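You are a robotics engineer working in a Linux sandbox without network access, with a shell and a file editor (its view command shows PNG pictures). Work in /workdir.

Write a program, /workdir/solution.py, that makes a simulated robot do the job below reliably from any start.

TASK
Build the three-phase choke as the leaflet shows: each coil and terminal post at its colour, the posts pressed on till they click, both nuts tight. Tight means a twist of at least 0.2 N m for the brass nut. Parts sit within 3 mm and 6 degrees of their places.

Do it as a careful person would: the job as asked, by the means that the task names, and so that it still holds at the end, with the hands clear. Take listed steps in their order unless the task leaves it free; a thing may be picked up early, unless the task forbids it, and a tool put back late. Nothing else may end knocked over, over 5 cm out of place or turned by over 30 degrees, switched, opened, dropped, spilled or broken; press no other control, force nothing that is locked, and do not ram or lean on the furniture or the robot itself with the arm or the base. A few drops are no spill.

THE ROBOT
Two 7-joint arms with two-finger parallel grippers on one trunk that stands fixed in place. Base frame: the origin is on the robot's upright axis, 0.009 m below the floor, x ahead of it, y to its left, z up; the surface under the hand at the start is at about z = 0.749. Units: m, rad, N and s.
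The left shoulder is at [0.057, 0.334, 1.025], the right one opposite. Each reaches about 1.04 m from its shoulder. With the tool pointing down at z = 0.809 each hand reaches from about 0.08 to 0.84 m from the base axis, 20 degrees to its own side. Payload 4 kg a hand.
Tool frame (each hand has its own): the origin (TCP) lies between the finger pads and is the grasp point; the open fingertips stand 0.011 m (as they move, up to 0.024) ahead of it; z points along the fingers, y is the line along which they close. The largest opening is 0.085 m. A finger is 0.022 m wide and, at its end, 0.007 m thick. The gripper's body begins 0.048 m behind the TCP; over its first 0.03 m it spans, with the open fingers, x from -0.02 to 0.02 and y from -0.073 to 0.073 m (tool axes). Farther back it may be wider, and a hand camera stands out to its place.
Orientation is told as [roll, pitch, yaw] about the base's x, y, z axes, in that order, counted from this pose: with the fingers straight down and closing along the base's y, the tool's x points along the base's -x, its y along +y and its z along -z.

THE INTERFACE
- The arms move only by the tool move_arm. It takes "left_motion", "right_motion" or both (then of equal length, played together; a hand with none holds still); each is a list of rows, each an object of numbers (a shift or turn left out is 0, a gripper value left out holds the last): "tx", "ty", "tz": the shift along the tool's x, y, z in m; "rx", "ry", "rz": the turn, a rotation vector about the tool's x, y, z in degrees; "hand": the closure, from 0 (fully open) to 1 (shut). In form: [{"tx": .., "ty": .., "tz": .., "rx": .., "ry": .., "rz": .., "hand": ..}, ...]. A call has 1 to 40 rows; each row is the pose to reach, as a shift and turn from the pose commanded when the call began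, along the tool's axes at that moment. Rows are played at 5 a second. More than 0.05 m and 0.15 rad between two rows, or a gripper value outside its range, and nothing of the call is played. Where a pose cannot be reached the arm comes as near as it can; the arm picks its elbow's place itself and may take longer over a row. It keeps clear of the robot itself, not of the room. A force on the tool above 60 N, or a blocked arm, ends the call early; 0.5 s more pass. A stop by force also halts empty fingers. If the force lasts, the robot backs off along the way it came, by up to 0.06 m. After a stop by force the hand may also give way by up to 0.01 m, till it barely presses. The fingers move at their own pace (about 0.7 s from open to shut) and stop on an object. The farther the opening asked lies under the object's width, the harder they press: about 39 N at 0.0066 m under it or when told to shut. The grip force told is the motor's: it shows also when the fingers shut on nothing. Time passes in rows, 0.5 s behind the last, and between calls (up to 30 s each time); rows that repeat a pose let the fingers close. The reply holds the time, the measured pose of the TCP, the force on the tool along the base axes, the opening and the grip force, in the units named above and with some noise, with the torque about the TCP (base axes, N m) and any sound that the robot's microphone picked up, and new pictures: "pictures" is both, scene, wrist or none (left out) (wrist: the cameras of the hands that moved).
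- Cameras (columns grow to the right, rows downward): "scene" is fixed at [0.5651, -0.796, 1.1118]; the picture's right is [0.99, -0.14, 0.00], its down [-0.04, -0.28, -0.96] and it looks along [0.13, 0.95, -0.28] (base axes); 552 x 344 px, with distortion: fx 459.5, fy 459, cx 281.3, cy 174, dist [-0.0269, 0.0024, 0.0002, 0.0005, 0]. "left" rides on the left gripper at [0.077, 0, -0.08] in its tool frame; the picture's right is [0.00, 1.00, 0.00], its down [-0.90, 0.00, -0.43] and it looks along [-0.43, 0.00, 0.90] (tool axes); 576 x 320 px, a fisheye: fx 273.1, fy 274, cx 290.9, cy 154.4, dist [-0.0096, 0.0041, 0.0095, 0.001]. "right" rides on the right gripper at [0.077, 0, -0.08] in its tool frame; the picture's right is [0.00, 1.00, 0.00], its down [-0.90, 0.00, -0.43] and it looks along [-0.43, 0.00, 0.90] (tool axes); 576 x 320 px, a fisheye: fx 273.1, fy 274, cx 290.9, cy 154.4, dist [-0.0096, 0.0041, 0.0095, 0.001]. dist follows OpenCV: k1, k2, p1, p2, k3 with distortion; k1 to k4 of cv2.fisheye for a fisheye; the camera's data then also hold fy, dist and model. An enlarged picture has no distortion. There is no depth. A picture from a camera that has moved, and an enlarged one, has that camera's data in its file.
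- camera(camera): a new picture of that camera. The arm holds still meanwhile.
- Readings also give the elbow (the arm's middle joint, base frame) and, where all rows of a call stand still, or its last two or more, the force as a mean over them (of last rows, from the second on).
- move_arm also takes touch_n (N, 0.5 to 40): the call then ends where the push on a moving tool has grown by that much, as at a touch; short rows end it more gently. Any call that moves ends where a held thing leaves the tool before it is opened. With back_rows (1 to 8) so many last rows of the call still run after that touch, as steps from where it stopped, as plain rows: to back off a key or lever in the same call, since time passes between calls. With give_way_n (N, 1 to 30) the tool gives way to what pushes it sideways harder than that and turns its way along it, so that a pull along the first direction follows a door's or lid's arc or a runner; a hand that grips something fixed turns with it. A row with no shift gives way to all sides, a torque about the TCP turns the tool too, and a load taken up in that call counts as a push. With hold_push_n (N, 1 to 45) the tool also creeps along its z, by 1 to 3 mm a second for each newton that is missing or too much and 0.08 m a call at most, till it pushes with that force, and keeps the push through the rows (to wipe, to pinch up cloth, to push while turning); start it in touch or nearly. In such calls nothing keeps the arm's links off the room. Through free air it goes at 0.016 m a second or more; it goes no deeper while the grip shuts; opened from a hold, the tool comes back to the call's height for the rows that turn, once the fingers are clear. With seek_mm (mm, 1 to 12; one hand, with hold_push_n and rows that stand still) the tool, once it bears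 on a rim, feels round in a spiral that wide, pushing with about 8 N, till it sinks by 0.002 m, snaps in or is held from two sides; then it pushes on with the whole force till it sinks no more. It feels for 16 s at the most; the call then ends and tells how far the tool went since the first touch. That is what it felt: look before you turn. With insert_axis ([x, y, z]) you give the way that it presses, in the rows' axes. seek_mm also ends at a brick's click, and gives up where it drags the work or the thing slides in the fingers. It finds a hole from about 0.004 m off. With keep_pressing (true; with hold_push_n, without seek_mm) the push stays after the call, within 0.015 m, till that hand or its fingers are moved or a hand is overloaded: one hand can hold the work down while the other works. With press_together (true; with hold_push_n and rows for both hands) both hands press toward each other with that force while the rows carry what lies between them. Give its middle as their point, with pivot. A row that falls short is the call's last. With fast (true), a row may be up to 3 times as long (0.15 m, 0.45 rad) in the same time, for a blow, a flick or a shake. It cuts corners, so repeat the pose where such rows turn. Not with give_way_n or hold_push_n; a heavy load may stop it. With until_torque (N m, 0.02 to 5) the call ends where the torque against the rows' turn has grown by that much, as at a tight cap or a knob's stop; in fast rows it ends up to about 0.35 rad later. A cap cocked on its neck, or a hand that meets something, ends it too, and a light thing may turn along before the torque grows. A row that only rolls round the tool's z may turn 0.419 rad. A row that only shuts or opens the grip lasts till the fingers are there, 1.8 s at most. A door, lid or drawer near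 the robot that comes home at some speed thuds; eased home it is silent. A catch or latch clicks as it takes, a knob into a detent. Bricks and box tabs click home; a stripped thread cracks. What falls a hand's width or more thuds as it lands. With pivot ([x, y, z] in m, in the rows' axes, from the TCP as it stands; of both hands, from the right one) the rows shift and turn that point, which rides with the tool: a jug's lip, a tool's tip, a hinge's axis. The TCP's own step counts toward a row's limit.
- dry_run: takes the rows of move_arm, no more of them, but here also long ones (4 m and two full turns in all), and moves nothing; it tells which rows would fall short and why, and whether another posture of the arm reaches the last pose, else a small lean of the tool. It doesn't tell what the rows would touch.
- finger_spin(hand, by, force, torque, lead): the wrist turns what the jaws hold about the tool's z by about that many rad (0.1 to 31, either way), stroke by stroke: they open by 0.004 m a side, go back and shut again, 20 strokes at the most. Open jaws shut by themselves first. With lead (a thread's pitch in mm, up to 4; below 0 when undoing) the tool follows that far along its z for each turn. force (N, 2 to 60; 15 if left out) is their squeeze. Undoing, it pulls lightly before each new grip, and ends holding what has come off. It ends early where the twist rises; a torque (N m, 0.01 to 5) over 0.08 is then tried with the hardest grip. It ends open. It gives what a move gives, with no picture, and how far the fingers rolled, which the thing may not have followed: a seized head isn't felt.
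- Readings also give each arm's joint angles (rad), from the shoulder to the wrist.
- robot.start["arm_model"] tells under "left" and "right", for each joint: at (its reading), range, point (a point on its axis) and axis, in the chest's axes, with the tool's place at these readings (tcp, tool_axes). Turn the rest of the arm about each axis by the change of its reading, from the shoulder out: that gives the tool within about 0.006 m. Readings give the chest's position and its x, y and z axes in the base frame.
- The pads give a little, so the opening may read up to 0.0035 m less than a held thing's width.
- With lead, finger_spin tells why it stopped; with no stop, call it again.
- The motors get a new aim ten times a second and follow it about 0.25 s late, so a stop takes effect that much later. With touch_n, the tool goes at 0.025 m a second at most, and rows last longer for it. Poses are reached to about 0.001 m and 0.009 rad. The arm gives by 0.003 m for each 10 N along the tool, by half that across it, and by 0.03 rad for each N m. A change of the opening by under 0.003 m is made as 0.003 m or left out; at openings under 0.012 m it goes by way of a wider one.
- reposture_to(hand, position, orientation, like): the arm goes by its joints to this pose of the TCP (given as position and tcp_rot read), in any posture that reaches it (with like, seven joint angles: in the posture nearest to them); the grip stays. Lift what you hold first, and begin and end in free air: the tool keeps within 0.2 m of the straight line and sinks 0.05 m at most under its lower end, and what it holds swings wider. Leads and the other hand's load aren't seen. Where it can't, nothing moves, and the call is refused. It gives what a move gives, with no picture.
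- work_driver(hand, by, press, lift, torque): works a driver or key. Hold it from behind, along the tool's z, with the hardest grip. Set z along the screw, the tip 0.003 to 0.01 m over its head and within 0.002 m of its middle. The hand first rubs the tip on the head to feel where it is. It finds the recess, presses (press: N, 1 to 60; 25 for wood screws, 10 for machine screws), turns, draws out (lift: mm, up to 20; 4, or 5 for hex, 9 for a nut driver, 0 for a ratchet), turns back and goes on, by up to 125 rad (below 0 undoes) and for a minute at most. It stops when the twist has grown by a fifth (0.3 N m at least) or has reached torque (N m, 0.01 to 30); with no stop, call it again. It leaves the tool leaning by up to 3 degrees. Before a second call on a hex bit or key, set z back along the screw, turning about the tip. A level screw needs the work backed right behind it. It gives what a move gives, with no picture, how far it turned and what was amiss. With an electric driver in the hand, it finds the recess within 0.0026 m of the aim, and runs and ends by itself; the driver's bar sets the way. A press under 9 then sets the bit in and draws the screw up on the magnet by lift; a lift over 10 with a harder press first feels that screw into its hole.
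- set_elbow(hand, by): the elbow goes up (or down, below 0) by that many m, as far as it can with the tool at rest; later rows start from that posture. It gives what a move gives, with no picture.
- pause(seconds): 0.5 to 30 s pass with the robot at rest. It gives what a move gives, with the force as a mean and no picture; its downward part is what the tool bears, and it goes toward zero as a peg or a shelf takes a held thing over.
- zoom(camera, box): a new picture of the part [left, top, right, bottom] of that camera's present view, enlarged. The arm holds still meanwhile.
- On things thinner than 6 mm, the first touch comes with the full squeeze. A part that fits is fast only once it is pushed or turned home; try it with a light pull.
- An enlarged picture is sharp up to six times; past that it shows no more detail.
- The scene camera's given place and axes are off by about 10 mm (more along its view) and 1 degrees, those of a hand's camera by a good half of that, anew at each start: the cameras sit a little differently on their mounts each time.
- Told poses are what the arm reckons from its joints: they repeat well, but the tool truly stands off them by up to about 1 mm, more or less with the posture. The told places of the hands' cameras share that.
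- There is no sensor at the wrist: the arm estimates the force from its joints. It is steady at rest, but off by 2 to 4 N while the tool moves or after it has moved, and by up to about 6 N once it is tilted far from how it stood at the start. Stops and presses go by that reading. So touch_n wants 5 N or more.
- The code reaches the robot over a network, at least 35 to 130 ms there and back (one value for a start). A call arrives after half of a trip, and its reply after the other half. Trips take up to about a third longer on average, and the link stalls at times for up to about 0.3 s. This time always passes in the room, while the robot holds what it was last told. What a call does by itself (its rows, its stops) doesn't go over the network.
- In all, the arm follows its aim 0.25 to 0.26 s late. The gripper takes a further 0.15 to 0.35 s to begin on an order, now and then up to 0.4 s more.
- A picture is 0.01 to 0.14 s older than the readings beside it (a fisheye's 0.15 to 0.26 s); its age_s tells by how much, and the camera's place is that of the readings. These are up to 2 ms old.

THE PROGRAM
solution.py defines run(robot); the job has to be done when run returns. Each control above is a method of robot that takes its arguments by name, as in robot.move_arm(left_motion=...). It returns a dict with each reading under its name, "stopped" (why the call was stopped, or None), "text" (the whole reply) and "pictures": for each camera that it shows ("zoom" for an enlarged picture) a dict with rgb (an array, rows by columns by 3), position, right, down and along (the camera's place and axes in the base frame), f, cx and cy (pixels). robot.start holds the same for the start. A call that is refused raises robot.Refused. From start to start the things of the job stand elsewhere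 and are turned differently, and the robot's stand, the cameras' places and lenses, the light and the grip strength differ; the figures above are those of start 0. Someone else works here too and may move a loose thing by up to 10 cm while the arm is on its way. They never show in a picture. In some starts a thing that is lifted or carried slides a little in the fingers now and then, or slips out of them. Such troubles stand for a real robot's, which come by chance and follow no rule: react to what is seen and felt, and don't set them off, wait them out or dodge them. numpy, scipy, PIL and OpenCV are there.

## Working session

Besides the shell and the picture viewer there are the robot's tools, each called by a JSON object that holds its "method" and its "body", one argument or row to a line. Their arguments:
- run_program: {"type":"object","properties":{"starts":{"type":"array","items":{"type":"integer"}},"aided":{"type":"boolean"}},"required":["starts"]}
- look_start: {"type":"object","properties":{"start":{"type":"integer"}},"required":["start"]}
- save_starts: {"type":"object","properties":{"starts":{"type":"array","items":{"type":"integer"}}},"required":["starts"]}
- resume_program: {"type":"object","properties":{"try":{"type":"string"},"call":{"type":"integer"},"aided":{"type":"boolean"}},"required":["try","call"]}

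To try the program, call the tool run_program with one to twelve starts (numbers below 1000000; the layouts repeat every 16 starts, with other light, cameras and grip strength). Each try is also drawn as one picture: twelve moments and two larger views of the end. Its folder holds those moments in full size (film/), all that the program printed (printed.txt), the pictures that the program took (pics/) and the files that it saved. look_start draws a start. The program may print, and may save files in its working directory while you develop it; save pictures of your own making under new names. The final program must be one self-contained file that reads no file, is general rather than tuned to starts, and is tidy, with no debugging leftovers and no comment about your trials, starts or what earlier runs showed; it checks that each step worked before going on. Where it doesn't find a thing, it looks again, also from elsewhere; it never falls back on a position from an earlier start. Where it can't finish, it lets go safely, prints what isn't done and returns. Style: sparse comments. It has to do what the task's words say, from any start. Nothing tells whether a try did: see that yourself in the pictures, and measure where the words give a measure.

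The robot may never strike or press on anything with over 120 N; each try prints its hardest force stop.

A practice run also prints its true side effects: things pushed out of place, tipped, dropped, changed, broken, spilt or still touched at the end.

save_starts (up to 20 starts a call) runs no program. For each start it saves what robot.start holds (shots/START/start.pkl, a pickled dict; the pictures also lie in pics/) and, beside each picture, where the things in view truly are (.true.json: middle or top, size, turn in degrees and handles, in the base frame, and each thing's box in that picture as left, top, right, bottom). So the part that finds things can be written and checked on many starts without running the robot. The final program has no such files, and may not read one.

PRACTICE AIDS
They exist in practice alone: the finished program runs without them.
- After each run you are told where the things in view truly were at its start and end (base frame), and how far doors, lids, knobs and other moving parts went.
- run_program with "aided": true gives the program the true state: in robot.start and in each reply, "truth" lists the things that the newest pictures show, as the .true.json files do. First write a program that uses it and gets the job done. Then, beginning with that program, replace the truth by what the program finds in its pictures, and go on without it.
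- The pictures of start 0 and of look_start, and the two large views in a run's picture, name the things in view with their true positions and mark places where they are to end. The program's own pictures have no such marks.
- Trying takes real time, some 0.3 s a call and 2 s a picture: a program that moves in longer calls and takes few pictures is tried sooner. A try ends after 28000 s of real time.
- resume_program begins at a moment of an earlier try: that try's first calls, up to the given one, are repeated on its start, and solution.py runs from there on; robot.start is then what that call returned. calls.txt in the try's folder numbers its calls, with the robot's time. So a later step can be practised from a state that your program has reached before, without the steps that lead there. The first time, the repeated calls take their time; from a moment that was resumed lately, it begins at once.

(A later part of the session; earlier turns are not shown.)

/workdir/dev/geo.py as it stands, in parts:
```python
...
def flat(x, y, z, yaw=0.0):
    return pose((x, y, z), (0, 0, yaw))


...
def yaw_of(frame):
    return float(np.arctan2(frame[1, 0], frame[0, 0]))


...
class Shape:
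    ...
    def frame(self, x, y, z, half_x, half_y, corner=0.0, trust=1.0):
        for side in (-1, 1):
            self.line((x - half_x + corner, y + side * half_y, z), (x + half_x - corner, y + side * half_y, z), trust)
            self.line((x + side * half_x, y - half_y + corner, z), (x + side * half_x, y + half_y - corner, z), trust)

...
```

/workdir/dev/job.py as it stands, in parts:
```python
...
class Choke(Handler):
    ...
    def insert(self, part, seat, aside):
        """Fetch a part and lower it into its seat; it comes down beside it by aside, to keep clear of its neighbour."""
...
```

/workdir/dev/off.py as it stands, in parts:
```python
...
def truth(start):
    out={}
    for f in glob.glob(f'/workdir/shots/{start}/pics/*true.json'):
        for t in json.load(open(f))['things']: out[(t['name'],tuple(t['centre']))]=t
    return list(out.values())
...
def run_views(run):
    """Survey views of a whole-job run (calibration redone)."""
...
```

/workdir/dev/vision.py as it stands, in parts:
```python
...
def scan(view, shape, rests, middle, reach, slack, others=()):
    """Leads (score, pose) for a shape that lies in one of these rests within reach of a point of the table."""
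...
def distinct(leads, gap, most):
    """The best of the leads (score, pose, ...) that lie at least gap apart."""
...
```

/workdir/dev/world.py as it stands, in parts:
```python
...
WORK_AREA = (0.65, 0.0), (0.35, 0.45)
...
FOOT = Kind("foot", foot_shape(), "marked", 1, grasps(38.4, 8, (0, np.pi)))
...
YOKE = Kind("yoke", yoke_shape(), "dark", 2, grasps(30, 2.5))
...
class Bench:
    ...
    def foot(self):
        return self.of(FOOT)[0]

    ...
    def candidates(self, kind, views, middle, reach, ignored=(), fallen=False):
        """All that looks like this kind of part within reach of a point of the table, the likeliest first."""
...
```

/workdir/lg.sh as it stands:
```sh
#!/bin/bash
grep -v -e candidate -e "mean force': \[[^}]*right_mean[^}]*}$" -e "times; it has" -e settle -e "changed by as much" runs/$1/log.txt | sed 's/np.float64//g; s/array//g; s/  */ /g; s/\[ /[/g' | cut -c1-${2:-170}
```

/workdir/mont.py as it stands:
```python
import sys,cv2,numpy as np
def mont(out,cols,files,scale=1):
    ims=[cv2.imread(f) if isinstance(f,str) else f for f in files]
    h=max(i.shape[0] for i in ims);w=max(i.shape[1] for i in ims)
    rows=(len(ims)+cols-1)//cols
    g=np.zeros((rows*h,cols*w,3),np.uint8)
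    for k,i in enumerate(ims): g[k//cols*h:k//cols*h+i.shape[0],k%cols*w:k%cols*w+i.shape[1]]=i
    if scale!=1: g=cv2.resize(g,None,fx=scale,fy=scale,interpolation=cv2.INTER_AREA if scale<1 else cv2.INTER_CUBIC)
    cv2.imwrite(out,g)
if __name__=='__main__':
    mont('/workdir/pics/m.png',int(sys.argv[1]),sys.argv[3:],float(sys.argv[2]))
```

```bash
cd /workdir && cat > /tmp/s4.py <<'E'
import sys,time; sys.path.insert(0,'/workdir/dev')
from off import *
import world; from world import *
world.note=lambda *a:0
views=run_views('013_start3'); T=truth(3); b=Bench()
b.parts+=b.candidates(FOOT,views,*WORK_AREA)[:1]; b.table=b.foot.frame[2,3]; print(b.table)
t=[t for t in T if 'yoke' in t['name']][0]; print(t['centre'],t['foot_top_z'])
kind=YOKE; slack=.004
rests=[flat(0,0,0,np.pi*k/24) for k in range(24)]
leads=[(*l,i) for i,v in enumerate(views) for l in scan(v,kind.shape,rests,np.r_[.65,0,b.table],WORK_AREA[1],slack)]
for s,f,i in distinct(leads,.008,30): print(round(s,2),i,np.round(f[:2,3],3),round(yaw_of(f),2))
E
python3 /tmp/s4.py
```

```text
0.7371793088121934
[0.767, -0.253, 0.745] [0.735, 0.755]
0.8 2 [ 0.556 -0.361] 0.26
0.8 6 [ 0.639 -0.017] 1.7
0.77 6 [ 0.616 -0.05 ] 1.7
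0.76 7 [ 0.533 -0.017] 1.7
0.75 6 [ 0.611 -0.017] 1.7
0.72 2 [ 0.6   -0.322] 0.26
0.72 4 [ 0.539 -0.089] 1.7
0.7 6 [ 0.861 -0.166] 2.88
0.69 5 [ 0.756 -0.261] 1.57
0.69 1 [ 0.784 -0.145] 3.01
0.69 7 [ 0.533 -0.034] 1.7
0.68 5 [ 0.961 -0.222] 0.0
0.68 7 [ 0.572 -0.017] 1.7
0.67 6 [ 0.644 -0.039] 1.83
0.67 1 [ 0.633 -0.194] 0.52
0.66 1 [ 0.644 -0.189] 0.52
0.66 4 [ 0.544 -0.111] 1.7
0.66 5 [ 0.85  -0.345] 2.88
0.66 2 [ 0.544 -0.366] 0.26
0.65 7 [ 0.539 -0.066] 1.7
0.65 2 [ 0.572 -0.361] 0.13
0.65 1 [ 0.616 -0.206] 0.52
0.65 5 [ 0.861 -0.345] 3.01
0.65 6 [ 0.905 -0.178] 2.88
0.64 1 [ 0.8   -0.145] 3.01
0.64 4 [ 0.55  -0.155] 1.7
0.64 5 [ 0.984 -0.222] 0.0
0.64 1 [ 0.895 -0.3  ] 0.13
0.63 7 [0.605 0.011] 1.7
0.63 7 [0.567 0.017] 1.83
```

```bash
cd /workdir && grep -e search -e MISHAP runs/01[0123]_*/log.txt | sed 's/  */ /g' | cut -c1-220; echo; for r in 0 1 10 14; do echo "== $r"; ./lg.sh 013_start$r 150 | sed 's/ at \[.*//' | grep -e "in hand" -e sank -e touched -e squeezed -e "set down" -e "move_arm" | awk '{print}' | python3 -c "
import sys,re
for l in sys.stdin:
    if 'in hand' in l:
        v=[float(x) for x in re.findall(r'-?\d+\.?\d*',l.split('moved')[1])]; sc=float(l.split('moved')[0].split()[-1])
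        if max(map(abs,v[:3]))<1.2 and max(map(abs,v[3:]))<15 and sc>.6: continue
    if 'sank' in l and abs(float(l.split('sank')[1].split()[0]))<1.5: continue
    print(l,end='')
"; done
```

```text
runs/010_start7/log.txt:[158 362s] search red coil 0.86 [ 453.1 -163.7 742.1] [ 0 -3 1564]
runs/012_start14/log.txt:[238 518s] MISHAP the blue coil does not go in
runs/012_start14/log.txt:[251 546s] search red coil 0.84 [440.1 37.6 729.8] [ 2 -3 1677]
runs/012_start14/log.txt:[251 546s] search yellow coil 0.55 [451.5 38.9 729.9] [ 3 -5 1681]
runs/012_start14/log.txt:[251 546s] search yellow coil 0.48 [431.2 36.7 730.2] [ 3 -2 1688]
runs/012_start14/log.txt:[251 546s] search red coil 0.48 [411.7 33. 759.1] [1148 1295 1300]
runs/012_start14/log.txt:[251 546s] search yellow coil 0.46 [467.7 39.1 759.2] [ 1270 -1110 -1109]
runs/012_start14/log.txt:[251 546s] search red coil 0.46 [467.7 39.2 759.1] [ 1262 -1123 -1124]
runs/012_start14/log.txt:[251 546s] search yellow coil 0.44 [441.4 25. 729.9] [ -1 0 1697]
runs/012_start14/log.txt:[251 546s] search yellow coil 0.43 [439.2 46.6 729.7] [ 0 -2 1680]
runs/012_start14/log.txt:[251 546s] search red coil 0.42 [411.7 35.8 759. ] [1204 1215 1216]
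runs/012_start14/log.txt:[269 601s] search red coil 0.83 [439.7 37.1 730.1] [ 1 1 1676]
runs/012_start14/log.txt:[269 601s] search red coil 0.44 [467.4 43.9 758.5] [ 1262 -1127 -1125]
runs/012_start14/log.txt:[269 601s] search red coil 0.44 [411.7 38.3 758.9] [1154 1286 1290]
runs/012_start14/log.txt:[269 601s] search yellow coil 0.44 [412. 35.9 758.9] [1133 1315 1319]
runs/012_start14/log.txt:[269 601s] search yellow coil 0.43 [438.4 49.9 729.8] [ -2 -2 1677]
runs/012_start14/log.txt:[287 669s] search red coil 0.82 [440. 36.8 730.1] [ -1 -2 1673]
runs/012_start14/log.txt:[287 669s] search red coil 0.51 [450.1 37.6 730.1] [ 0 -1 1675]
runs/012_start14/log.txt:[287 669s] search yellow coil 0.49 [922.7 223.6 753.9] [ 1123 1263 -1123]
runs/012_start14/log.txt:[287 669s] search red coil 0.44 [468.1 40.3 758.5] [ 1261 -1132 -1127]
runs/012_start3/log.txt:[248 530s] MISHAP the foot has moved
runs/012_start3/log.txt:[261 557s] search clamp bar 0.92 [528.9 -28.6 735.2] [ 0 0 1738]
runs/012_start3/log.txt:[269 578s] MISHAP the right arm stopped: stopped in row 8 (right hand): the held thing left the tool; the commanded pose is now the measured one
runs/012_start3/log.txt:[275 590s] search clamp bar 0.92 [548.6 -24.8 735.1] [ 0 0 1807]
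runs/012_start3/log.txt:[288 616s] MISHAP the foot has moved
runs/012_start3/log.txt:[302 643s] search clamp bar 0.92 [527.6 -8.8 735.2] [ 0 0 1747]
runs/012_start3/log.txt:[312 665s] MISHAP the foot has moved
runs/012_start3/log.txt:[325 692s] search clamp bar 0.92 [528.1 -29. 735. ] [ 0 0 1739]
runs/012_start3/log.txt:[338 718s] MISHAP the foot has moved
runs/012_start3/log.txt:[351 744s] search clamp bar 0.92 [527.5 -9.1 735.1] [ 0 0 1742]
runs/012_start5/log.txt:[226 510s] search yoke 0.84 [ 693. -221.1 734.8] [ -1 -1 1643]
runs/013_start0/log.txt:[264 515s] MISHAP the red coil keeps sliding in the fingers [715.3 60.4 842.2] [ 26 19 -1602]
runs/013_start0/log.txt:[330 606s] MISHAP the red coil does not go in [716.5 57.6 836.6] [ 1 9 -1600]
runs/013_start0/log.txt:[399 700s] MISHAP the red coil does not go in [716.6 57.3 836.6] [ -2 3 -1594]
runs/013_start13/log.txt:[35 98s] search clamp bar clamp bar 0.91 [611.8 -37.3 739.4] [ 0 0 1834]; clamp bar 0.59 [602.4 -2.6 739.3] [ 0 0 1835];

== 0
[41 108s] set down [0.3 -0.5 0.5] [1 0 -2] [0.7 -0.7 -2.9]
[54 140s] in hand foot 0.89 moved [-0.43 -0.28 -1.37] [13. 14. -3.]
[59 147s] set down [0.6 3.7 2. ] [15 -4 0] [-1.5 0.2 -11.1]
[81 186s] sank 12.7 [0.5 -0. ] [0.3 2.9 0.1]
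[99 218s] in hand sleeve 0.89 moved [0.96 0.02 -1.18] [-1. 28. 1.]
[169 349s] in hand pack 0.74 moved [1.14 -0.14 3.16] [2. 7. -1.]
[187 379s] squeezed 0.02 [-1.8 0.2 -1.7] [0.2 -0.3 -0. ] [2 -1 -3]
[195 400s] squeezed 0.0299 [-1.1 0.9 -0.5] [-0.1 -0. 0.2] [-1 -3 0]
[210 440s] in hand red coil 0.81 moved [1.21 0.07 -1.22] [-4. 2. -2.]
[216 448s] set down [-0.5 0.2 0.1] [-1 3 -1] [2.6 0.3 0. ]
[228 474s] in hand red coil 0.84 moved [3.29 -0.04 2.12] [3. 69. -1.]
[232 478s] in hand red coil 0.87 moved [-2.17 0.22 -1.22] [-5. -44. -0.]
[234 480s] in hand red coil 0.82 moved [1.54 0.19 0.83] [-3. 31. -3.]
[242 490s] sank 60.3 [0.3 -0.2] [1.8 -0.4 -1.3]
[245 494s] sank 60.2 [1. -0.2] [1.1 -0.5 -1.2]
[248 497s] sank 60.0 [0.5 0.6] [0.9 -0.9 -1.6]
[251 501s] sank 60.0 [-0.1 1. ] [1. -0.4 -2.1]
[254 504s] sank 60.0 [-0.6 0. ] [1. -1.1 -1.2]
[257 508s] sank 60.1 [0.1 -0.7] [0.7 -0.7 -0.2]
[260 512s] sank 60.0 [0.6 -0.7] [0.4 -1.5 -0.6]
[261 512s] in hand red coil 0.87 moved [-2.01 0.22 -1.17] [-5. -42. -1.]
[264 515s] in hand red coil 0.82 moved [1.4 0.11 0.74] [-2. 28. -2.]
[271 527s] set down [0.3 0.4 1.6] [6 4 1] [2. -0.7 -1.3]
[282 549s] in hand red coil 0.84 moved [3.31 -0.18 2.38] [0. 70. 5.]
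[289 557s] sank 59.5 [0.1 0.1] [1.8 -1.4 -2. ]
[292 561s] sank 59.4 [0.7 0.1] [2.3 -0.5 -1.6]
[295 564s] sank 59.4 [0.5 0.5] [1.6 -1.2 -1.8]
[298 568s] sank 59.3 [-0.2 0.6] [0.4 -2.1 -2.2]
[301 571s] sank 59.5 [-0.3 -0.3] [1.4 -1.1 -1.5]
[304 575s] sank 59.4 [-0.1 -0.9] [0.9 -1.2 -1.9]
[307 579s] sank 59.5 [0.6 -0.9] [1.5 -1.2 -2.1]
[310 582s] sank 59.5 [2. 0.] [1.7 -0.6 -1.1]
[313 586s] sank 59.5 [1.6 0.9] [1.6 -0.4 -0.6]
[316 590s] sank 59.4 [0.5 1.5] [1. -0.4 -0.7]
[319 593s] sank 59.5 [-0.9 1.3] [1.3 -0.3 -1.2]
[322 597s] sank 59.5 [-1.6 0. ] [2. 0.1 -0.4]
[325 600s] sank 59.5 [-0.8 -1.2] [2.2 0.3 -0.7]
[328 604s] sank 59.7 [0. -1.6] [3.8 0.3 -0.3]
[337 618s] set down [-0.4 0. 0.6] [-4 9 1] [2.2 0.3 -1.7]
[351 642s] in hand red coil 0.92 moved [2.97 -0.07 2.24] [4. 72. -4.]
[358 651s] sank 59.1 [0.6 -0.2] [1.3 -1.1 -2.1]
[361 654s] sank 59.0 [0.9 -0.4] [1.2 -0.2 -2.2]
[364 658s] sank 59.1 [0.7 0.2] [1.4 -0.3 -1.7]
[367 662s] sank 58.9 [-0.2 0.6] [1.9 -0.5 -1.4]
[370 665s] sank 58.9 [-0.7 0.1] [1.2 0. -2.5]
[373 669s] sank 59.0 [-0.4 -0.7] [1.6 0.4 -1.5]
[376 672s] sank 59.0 [0.7 -0.6] [2.1 -0.2 -1. ]
[379 676s] sank 58.9 [1.9 -0.1] [1.7 0.4 -1.7]
[382 680s] sank 58.9 [1.7 1. ] [2.9 0.9 -1. ]
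[385 684s] sank 58.8 [1. 1.4] [1.6 -0.6 -2.3]
[388 687s] sank 59.2 [-1. 1.4] [1.3 -0.6 -0.9]
[391 691s] sank 59.0 [-1.3 0.2] [1.5 -0.7 -1. ]
[394 694s] sank 58.9 [-1.6 -1.2] [1.1 -0.7 -1. ]
[397 698s] sank 59.0 [0.2 -1.4] [1.5 -0.4 -1.5]
[409 715s] set down [-0.4 -0.1 0.5] [-1 -1 1] [1.4 -0.2 -0.7]
[423 739s] in hand red coil 0.86 moved [3.44 0.07 2.26] [-3. 73. 1.]
[433 751s] sank 59.3 [0.7 -0.2] [1. -0.7 -2.3]
[436 754s] sank 59.2 [1.1 -0.1] [1.7 -0.9 -0.9]
[439 758s] sank 59.1 [1. 0.5] [0.5 -1.3 -0.8]
[442 762s] sank 59.2 [0. 0.5] [1. -0.8 -1.4]
[445 765s] sank 59.4 [-0.5 -0.3] [0.5 -0.2 -1.1]
[448 769s] sank 59.4 [0. -0.8] [0.7 0. -0.9]
[451 772s] sank 59.1 [0.9 -1.1] [1.5 0.4 -1.6]
[454 776s] sank 59.2 [1.6 -0.4] [0.8 1.4 -1.5]
[457 780s] sank 59.1 [1.2 0.9] [1.3 0.6 -1.7]
[460 783s] sank 59.1 [0.6 2. ] [0.7 -0.6 -2.3]
[478 822s] in hand yellow coil 0.79 moved [-0.71 0.1 2.51] [1. -46. 5.]
[484 830s] set down [-0.2 0.7 -0.1] [0 -1 -4] [1.5 -2. -2.3]
[497 853s] in hand yellow coil 0.82 moved [1.61 -0.08 1.11] [1. 34. 3.]
[525 901s] set down [-0.4 0.8 -0.4] [4 6 0] [2. -0.4 -0.4]
[544 936s] in hand blue coil 0.64 moved [-6.04 0.09 -2.78] [-2. -113. -3.]
== 1
[41 104s] set down [0.3 -1. 0.1] [-1 3 2] [-0.6 1. -0.6]
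[54 136s] in hand sleeve 0.86 moved [0.94 0.22 -0.9 ] [-2. 15. 1.]
[79 188s] in hand sleeve 0.9 moved [0.13 -0.33 -0.32] [1. 27. -1.]
[165 347s] squeezed 0.0199 [1. -1.8 -0.1] [-0.5 -0.4 -0.2] [5 0 -1]
[176 370s] squeezed 0.03 [-0.8 1.5 0.3] [-0.2 -0.2 0.2] [-1 1 -1]
== 10
[45 110s] set down [0.1 -0.4 0.8] [2 -1 -3] [0.9 -0.6 -1.2]
[61 146s] in hand sleeve 0.8 moved [0.49 -0.31 -0.15] [5. 15. -2.]
[94 200s] in hand sleeve 0.77 moved [-0.07 0.03 0.76] [0. 18. -0.]
[129 266s] in hand pack 0.81 moved [0.52 0.11 4.13] [-1. 9. 2.]
[170 336s] squeezed 0.02 [-0.5 1. -0.7] [-0.3 0.1 -0.5] [2 0 -1]
[178 356s] squeezed 0.03 [1.8 0.4 -0.4] [0.3 -0.2 -0.1] [-1 -1 -2]
[242 475s] sank 29.0 [-0.2 -0.4] [0.1 -1.4 -4.3]
[243 475s] in hand blue coil 0.62 moved [-11.19 0.08 0.59] [-0. -151. 1.]
[246 480s] in hand blue coil 0.79 moved [11.14 -0.09 -0.54] [0. 151. -1.]
[251 491s] sank -1.6 [0.2 -0.3] [0.7 0.5 -0.2]
== 14
[71 180s] in hand sleeve 0.75 moved [-0.1 -0.07 0.72] [-2. 20. 1.]
[147 316s] squeezed 0.0199 [0.1 0.2 0.7] [-0.5 0. -0.8] [3 0 -2]
[155 337s] squeezed 0.03 [-1.5 0.7 -0.4] [0. 0.2 -0.5] [1 2 -2]
[233 500s] in hand yoke 0.86 moved [0.71 0.76 -4.21] [1. 4. 3.]
[236 504s] in hand yoke 0.93 moved [-0.59 -0.58 3.17] [-0. -16. -5.]
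```

View /workdir/runs/013_start0/film.png

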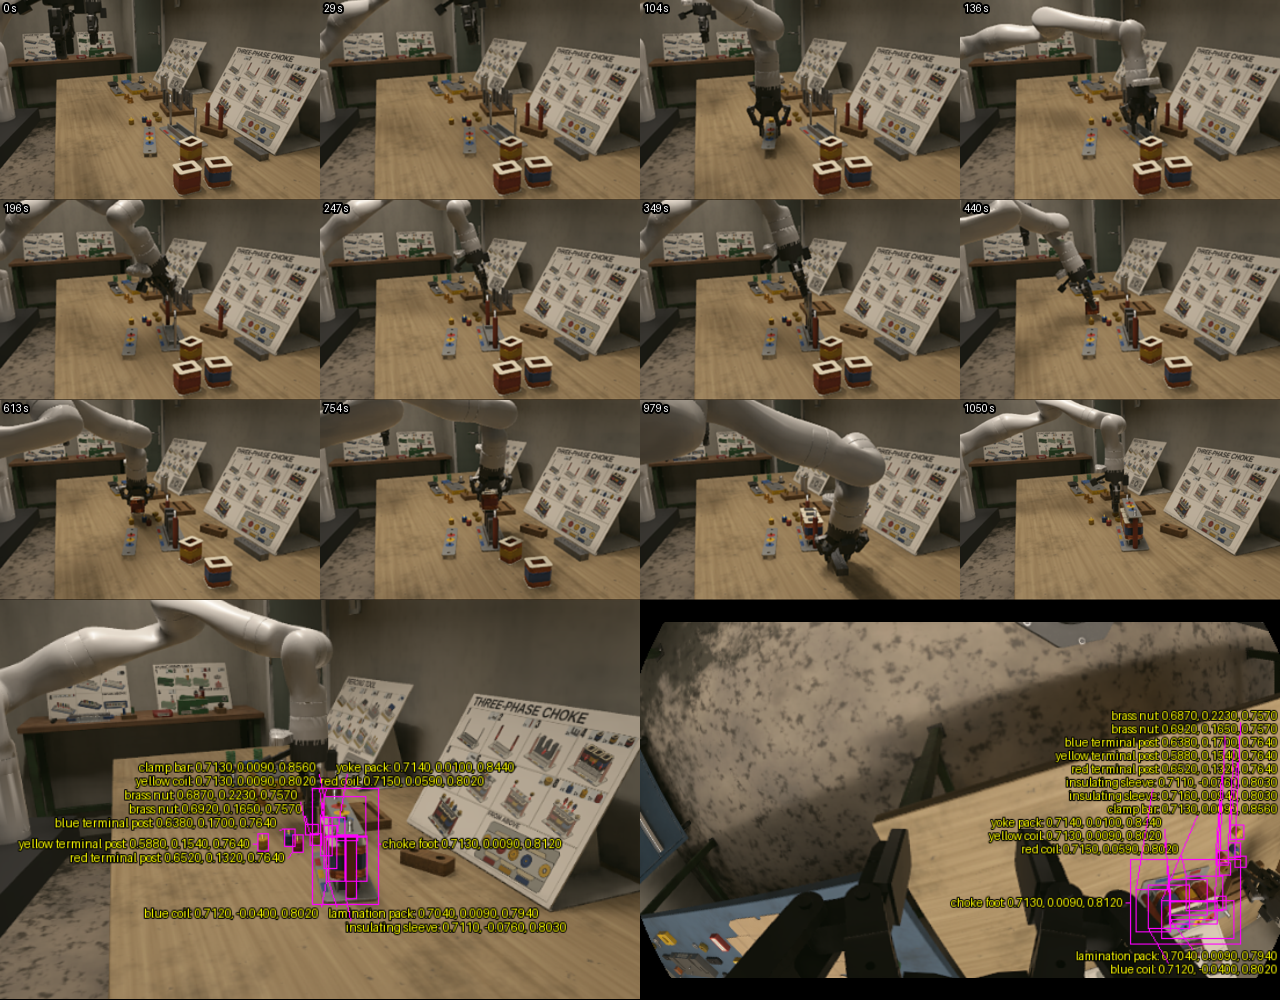

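```bash
cd /workdir && python3 mont.py 3 0.8 runs/013_start0/f0351_held*.jpg runs/013_start0/f0232_held*.jpg runs/013_start0/f0544_held*.jpg runs/013_start10/f0243_held*.jpg runs/013_start14/f0233_held*.jpg runs/013_start14/f0236_held*.jpg; sed -n '/def coil_shape/,/^def /p' dev/parts.py; ./lg.sh 013_start0 | sed -n '/^\[3[34][0-9] /p;/^\[35[0-8] /p' | cut -c1-150
```

```text
def coil_shape():
    shape = Shape(2.0)
    for z, trust in ((0.3, 1), (2, 0.3), (54, 1), (56, 0.6)):
        shape.frame(0, 0, z, 23, 28.1, 5, trust)
    for z in (0.3, 56):
        shape.frame(0, 0, z, 11, 16, 1)
    for z in (15.7, 40.4):
        shape.frame(0, 0, z, 22.6, 27.6, 8, 0.5)
    shape.plate(0.3, 2, 23, 28.1, 4)
    shape.plate(54, 56, 23, 28.1, 4)
    shape.plate(1, 55, 22.6, 27.6, 5)
    for i, j in product((-1, 1), repeat=2):
        for x, y in ((22.6, 20.6), (15.6, 27.6)):
            shape.line((i * x, j * y, 18), (i * x, j * y, 38), 0.2)
    shape.patch([point for side in (-1, 1) for t in (-10, 0, 10) for z in (22, 28, 34)
                 for point in ((side * 22.7, t, z), (t, side * 27.7, z))])
    return shape


def yoke_shape():
[330 606s] MISHAP the red coil does not go in [716.5 57.6 836.6] [1 9 -1600]
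[334 613s] in hand red coil 0.88 moved [-0.16 0.03 0.01] [0. -1. -1.]
[337 618s] set down [-0.4 0. 0.6] [-4 9 1] [2.2 0.3 -1.7]
[339 622s] plan red coil direct right 1.47 (h-1.60 l0.60) (h-1.60 l0.60)
[341 624s] locate red coil 0.92 1.0 moved [2.6 0.2 -0.4] [0 0 7] at [616.9 234.9 749.6] [0 0 -1593]
[348 635s] grip 0.0559 [2.1 -0.7 0.8] off [0.1 -0.2 0.3] [4 4 1]
[349 637s] lookout [0. -54. 0.] 1.0
[351 642s] in hand red coil 0.92 moved [2.97 -0.07 2.24] [4. 72. -4.]
[352 642s] locate foot 0.93 0.19 moved [-0.2 0. 0.1] [-2 3 0] at [713.3 9.9 750.1] [1 3 -1601]
[353 642s] mark 0.9 [0.6 -0.6 1.09]
[355 646s] in hand red coil 0.93 moved [0.13 -0.01 -0.04] [1. 1. -1.]
[358 651s] sank 59.1 [0.6 -0.2] [1.3 -1.1 -2.1]
```

View /workdir/pics/m.png

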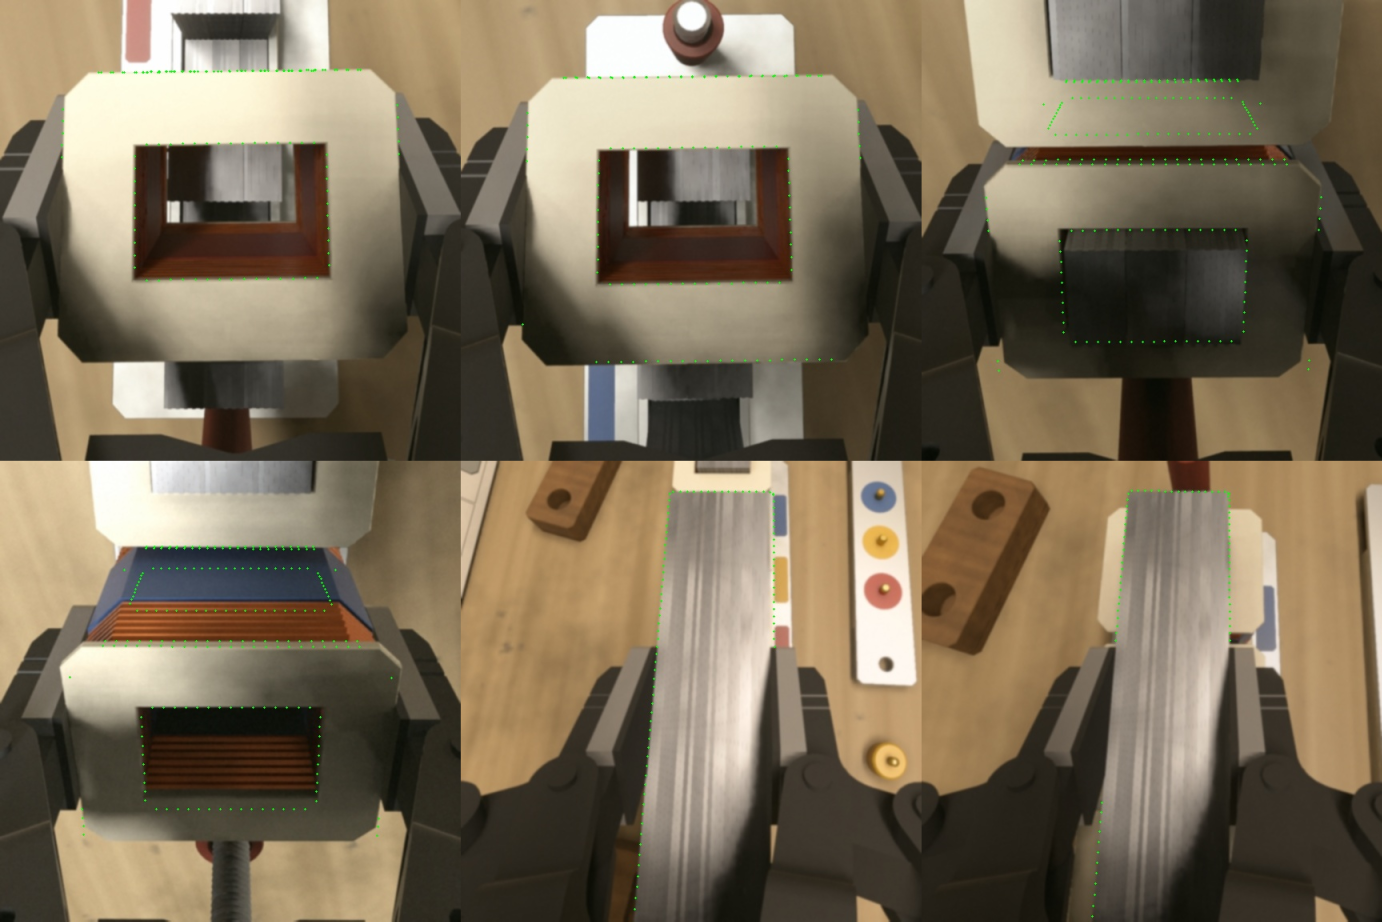

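```bash
cd /workdir && sed -n '/^class Shape/,$p' dev/geo.py; sed -n '/def sleeve_shape/,/^def pack/p;/def nut_shape/,/^def rack/p;/def tip_depth/,$p' dev/parts.py
```

```text
class Shape:
    """Edges to match in pictures, patches of one colour, and convex solids. Built in mm."""

    def __init__(self, step=2.0):
        self.step = step
        self.points, self.tangents = np.zeros((0, 3)), np.zeros((0, 3))
        self.radii, self.trust = np.zeros(0), np.zeros(0)
        self.boxes, self.drums, self.patches = [], [], []

    def add(self, points, tangents, trust, radius=0.0):
        count = len(points)
        self.points = np.vstack([self.points, points * MM])
        self.tangents = np.vstack([self.tangents, np.broadcast_to(tangents, (count, 3))])
        self.radii = np.r_[self.radii, np.full(count, radius * MM)]
        self.trust = np.r_[self.trust, np.full(count, trust)]

    def line(self, a, b, trust=1.0, radius=0.0):
        a, b = np.array(a, float), np.array(b, float)
        count = max(1, round(length(b - a) / self.step))
        share = (np.arange(count)[:, None] + 0.5) / count
        self.add(a + share * (b - a), unit(b - a), trust, radius)

    def ring(self, x, z, radius, trust=1.0):
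        count = max(12, round(2 * np.pi * radius / self.step))
        angle = np.arange(count) * 2 * np.pi / count
        cos, sin = np.cos(angle), np.sin(angle)
        self.add(np.c_[x + radius * cos, radius * sin, np.full(count, z)], np.c_[-sin, cos, 0 * cos], trust)

    def frame(self, x, y, z, half_x, half_y, corner=0.0, trust=1.0):
        for side in (-1, 1):
            self.line((x - half_x + corner, y + side * half_y, z), (x + half_x - corner, y + side * half_y, z), trust)
            self.line((x + side * half_x, y - half_y + corner, z), (x + side * half_x, y + half_y - corner, z), trust)

    def patch(self, points):
        self.patches.append(np.array(points, float) * MM)

    def box(self, x, y, low, high, half_x, half_y):
        self.boxes.append(np.array([[x - half_x, y - half_y, low], [x + half_x, y + half_y, high]]) * MM)

    def plate(self, low, high, half_x, half_y, corner):
        self.box(0, 0, low, high, half_x, half_y - corner)
        self.box(0, 0, low, high, half_x - corner, half_y)

    def drum(self, x, low, high, radius, trust=1.0):
        self.drums.append(np.array([x, low, high, radius]) * MM)
        if trust:
            for side in (-1, 1):
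                self.line((x, 0, low), (x, 0, high), trust, side * radius)

    def include(self, other, shift):
        self.add(other.points / MM + shift, other.tangents, other.trust)
        self.boxes += [box + np.multiply(shift, MM) for box in other.boxes]
        self.patches = [np.vstack(self.patches + [other.patches[0] + np.multiply(shift, MM)])]

    def hulls(self):
        """Each solid's corners."""
        angle = np.arange(12) * np.pi / 6
        return ([np.array(list(product(*box.T))) for box in self.boxes]
                + [np.vstack([np.c_[x + radius * np.cos(angle), radius * np.sin(angle), 0 * angle + z] for z in (low, high)])
                   for x, low, high, radius in self.drums])

    @cached_property
    def skin(self):
        """Points all over the solids' faces."""
        points = []
        for low, high in self.boxes:
            grid = np.array(list(product(*(np.linspace(a, b, int((b - a) / 0.008) + 2) for a, b in zip(low, high)))))
            points.append(grid[(np.isclose(grid, low) | np.isclose(grid, high)).any(1)])
        for x, low, high, radius in self.drums:
            for angle in np.linspace(0, 2 * np.pi, max(8, int(radius / 0.002)), endpoint=False):
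                points.append([(x + radius * np.cos(angle), radius * np.sin(angle), z)
                               for z in np.linspace(low, high, int((high - low) / 0.012) + 2)])
        return np.vstack(points)

    def edge_points(self, eye):
        """The samples, with those on a drum's axis moved out to its outline as seen from the eye."""
        points = self.points.copy()
        limb = self.radii != 0
        way = eye[:2] - points[limb, :2]
        radius = self.radii[limb, None]
        sine = np.minimum(np.abs(radius) / np.maximum(np.linalg.norm(way, axis=1, keepdims=True), 1e-9), 1)
        way = unit(way)
        points[limb, :2] += np.abs(radius) * sine * way + radius * np.sqrt(1 - sine ** 2) * way[:, ::-1] * (-1, 1)
        return points

    def hides(self, eye, points, grow=-0.08 * MM):
        rays = points - eye
        rays = np.where(np.abs(rays) < 1e-9, 1e-9, rays)
        hidden = np.zeros(len(points), bool)
        for low, high in self.boxes:
            a, b = (low - grow - eye) / rays, (high + grow - eye) / rays
            enter, leave = np.minimum(a, b).max(1), np.maximum(a, b).min(1)
            hidden |= np.maximum(enter, 0) < np.minimum(leave, 1)
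        for x, low, high, radius in self.drums:
            start = eye[:2] - (x, 0)
            square = (rays[:, :2] ** 2).sum(1)
            middle = -(rays[:, :2] @ start) / square
            half = middle ** 2 - (start @ start - (radius + grow) ** 2) / square
            root = np.sqrt(np.maximum(half, 0))
            a, b = (low - grow - eye[2]) / rays[:, 2], (high + grow - eye[2]) / rays[:, 2]
            enter = np.maximum(np.maximum(middle - root, np.minimum(a, b)), 0)
            leave = np.minimum(np.minimum(middle + root, np.maximum(a, b)), 1)
            hidden |= (half > 0) & (enter < leave)
        return hidden
def sleeve_shape():
    shape = Shape(1.5)
    shape.drum(0, 0.4, 97.6, 7.5)
    for z, rim in ((0, 0.4), (98, 97.6)):
        shape.ring(0, z, 4.75)
        shape.ring(0, rim, 7.45)
    shape.patch([(7.5 * np.cos(a), 7.5 * np.sin(a), z) for a in range(7) for z in (40, 60, 80)])
    return shape


def pack_shape():
def nut_shape():
    shape = Shape(1.0)
    shape.drum(0, 5, 15.8, 12.7)
    shape.drum(0, 0.1, 6, 8, 0)
    for z, radius, trust in ((16, 4.5, 1), (15.9, 12.45, 0.7), (5, 12.65, 0.4), (0, 7.95, 0.4), (0, 4.5, 1)):
        shape.ring(0, z, radius, trust)
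    shape.patch([(r * np.cos(a), r * np.sin(a), z) for a in range(7) for r, z in ((9, 16), (12.7, 10), (10, 5))])
    return shape


def knurl_shape():
    shape = Shape(0.9)
    shape.drum(0, 5.5, 15.7, 11.8, 0)
    shape.ring(0, 16, 4.54, 0.5)
    for z, radii, trust in ((15.9, (12.86, 11.97), 1), (5, (13.06, 12.17), 0.5)):
        corners = [(radii[k % 2] * np.cos(k * np.pi / 24), radii[k % 2] * np.sin(k * np.pi / 24), z) for k in range(49)]
        for a, b in zip(corners, corners[1:]):
            shape.line(a, b, trust)
    return shape


def post_shape():
    shape = Shape(1.0)
    shape.drum(0, 0.5, 18.25, 10.03)
    shape.drum(0, 18, 19.9, 8.7, 0)
    shape.drum(0, 20, 27.5, 2.52, 0.7)
    shape.drum(0, 27, 30, 1.5, 0)
    for z, radius, trust in ((0.5, 10.03, 1), (18.25, 10, 0.7), (20.07, 8.8, 0.6)):
        shape.ring(0, z, radius, trust)
    shape.patch([(r * np.cos(a / 2), r * np.sin(a / 2), z) for a in range(13) for r, z in ((10, 6), (10, 14), (6.5, 20))])
    return shape


def rod_top_shape():
    shape = Shape(0.8)
    shape.drum(0, -14, -1.5, 3.85, 0.4)
    shape.ring(0, 0, 3)
    return shape


def leg_top_shape():
    shape = Shape(1.2)
    shape.box(0, 0, -12, 0, 10, 15)
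    shape.frame(0, 0, 0, 10, 15)
    for x, y in product((-10, 10), (-15, 15)):
        shape.line((x, y, -12), (x, y, 0), 0.5)
    return shape


def pin_top_shape():
    shape = Shape(1.0)
    shape.drum(0, -PIN_HEIGHT - 1, -PIN_HEIGHT, 13, 0)
    shape.drum(0, -PIN_HEIGHT, -1, 3, 0.5)
    shape.ring(0, 0.15 - PIN_HEIGHT, 13)
    return shape


def block_shape(half_x, half_y, height):
    shape = Shape(4.0)
    shape.plate(0, height, half_x, half_y, 3)
    shape.frame(0, 0, height, half_x, half_y, 6)
    return shape


def rack_shape():
def tip_depth(width):
    """How far the fingertips stand ahead of the TCP at this opening."""
    return np.sqrt(0.05715 ** 2 - (width / 2 - 0.0057) ** 2) - 0.03267


def pads_shape(width):
    """The outline that the two finger pads show to the hand's own camera."""
    shape = Shape(1.2)
    tip, corner = tip_depth(width) / MM, 5.07
    for side in (-1, 1):
        y = side * (width / MM + 0.15) / 2
        shape.line((-11, y, tip - 36.5), (-11, y, tip - corner))
        shape.line((corner - 11, y, tip), (11 - corner, y, tip))
        for way, first in ((-1, 5), (1, 50)):
            angle = np.radians(np.arange(first, 90, 12.0))
            cos, sin = np.cos(angle), np.sin(angle)
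            shape.add(np.c_[way * (11 - corner + corner * cos), 0 * cos + y, tip - corner + corner * sin],
                      np.c_[-way * sin, 0 * cos, cos], 1.0)
        angle = np.arctan2(65, 77 + tip)
        x, z = 11 - corner + corner * np.cos(angle), tip - corner + corner * np.sin(angle)
        shape.line((x, y + side * 1.5, z), (x, y + side * 6, z))
        shape.line((11, y + side * 6.55, tip - corner - 4), (11, y + side * 6.55, tip - corner))
        shape.line((-11, y + side * 0.7, tip - 37.5), (-11, y + side * 3.5, tip - 37.5))
    return shape


@lru_cache(None)
def hand_shape(width, camera=False):
    """Boxes round the fingers and the gripper's body, in the tool frame."""
    shape = Shape()
    tip, gap = tip_depth(width) / MM, width / MM / 2
    for side in (-1, 1):
        shape.box(0, side * (gap + 3.5), tip - 38, tip, 11, 3.5)
        shape.box(0, side * (gap + 9), tip - 20, tip - 5, 7.5, 3)
        shape.box(0, side * (gap + 11), tip - 40, tip - 20, 7.5, 5)
        shape.box(0, side * (gap + 12), tip - 55, tip - 37, 19.5, 11)
        shape.box(0, side * (gap + 16), -50, tip - 49, 19.5, 17)
    shape.box(0, 0, -90, -48, 20, 58 + 0.36 * gap)
    if camera:
        shape.box(83, 0, -118, -80, 19, 14)
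    shape.box(0, 0, -118, -88, 53, 12)
    shape.drum(0, -135, -72, 39, 0)
    shape.drum(0, -300, -135, 55, 0)
    return shape
```

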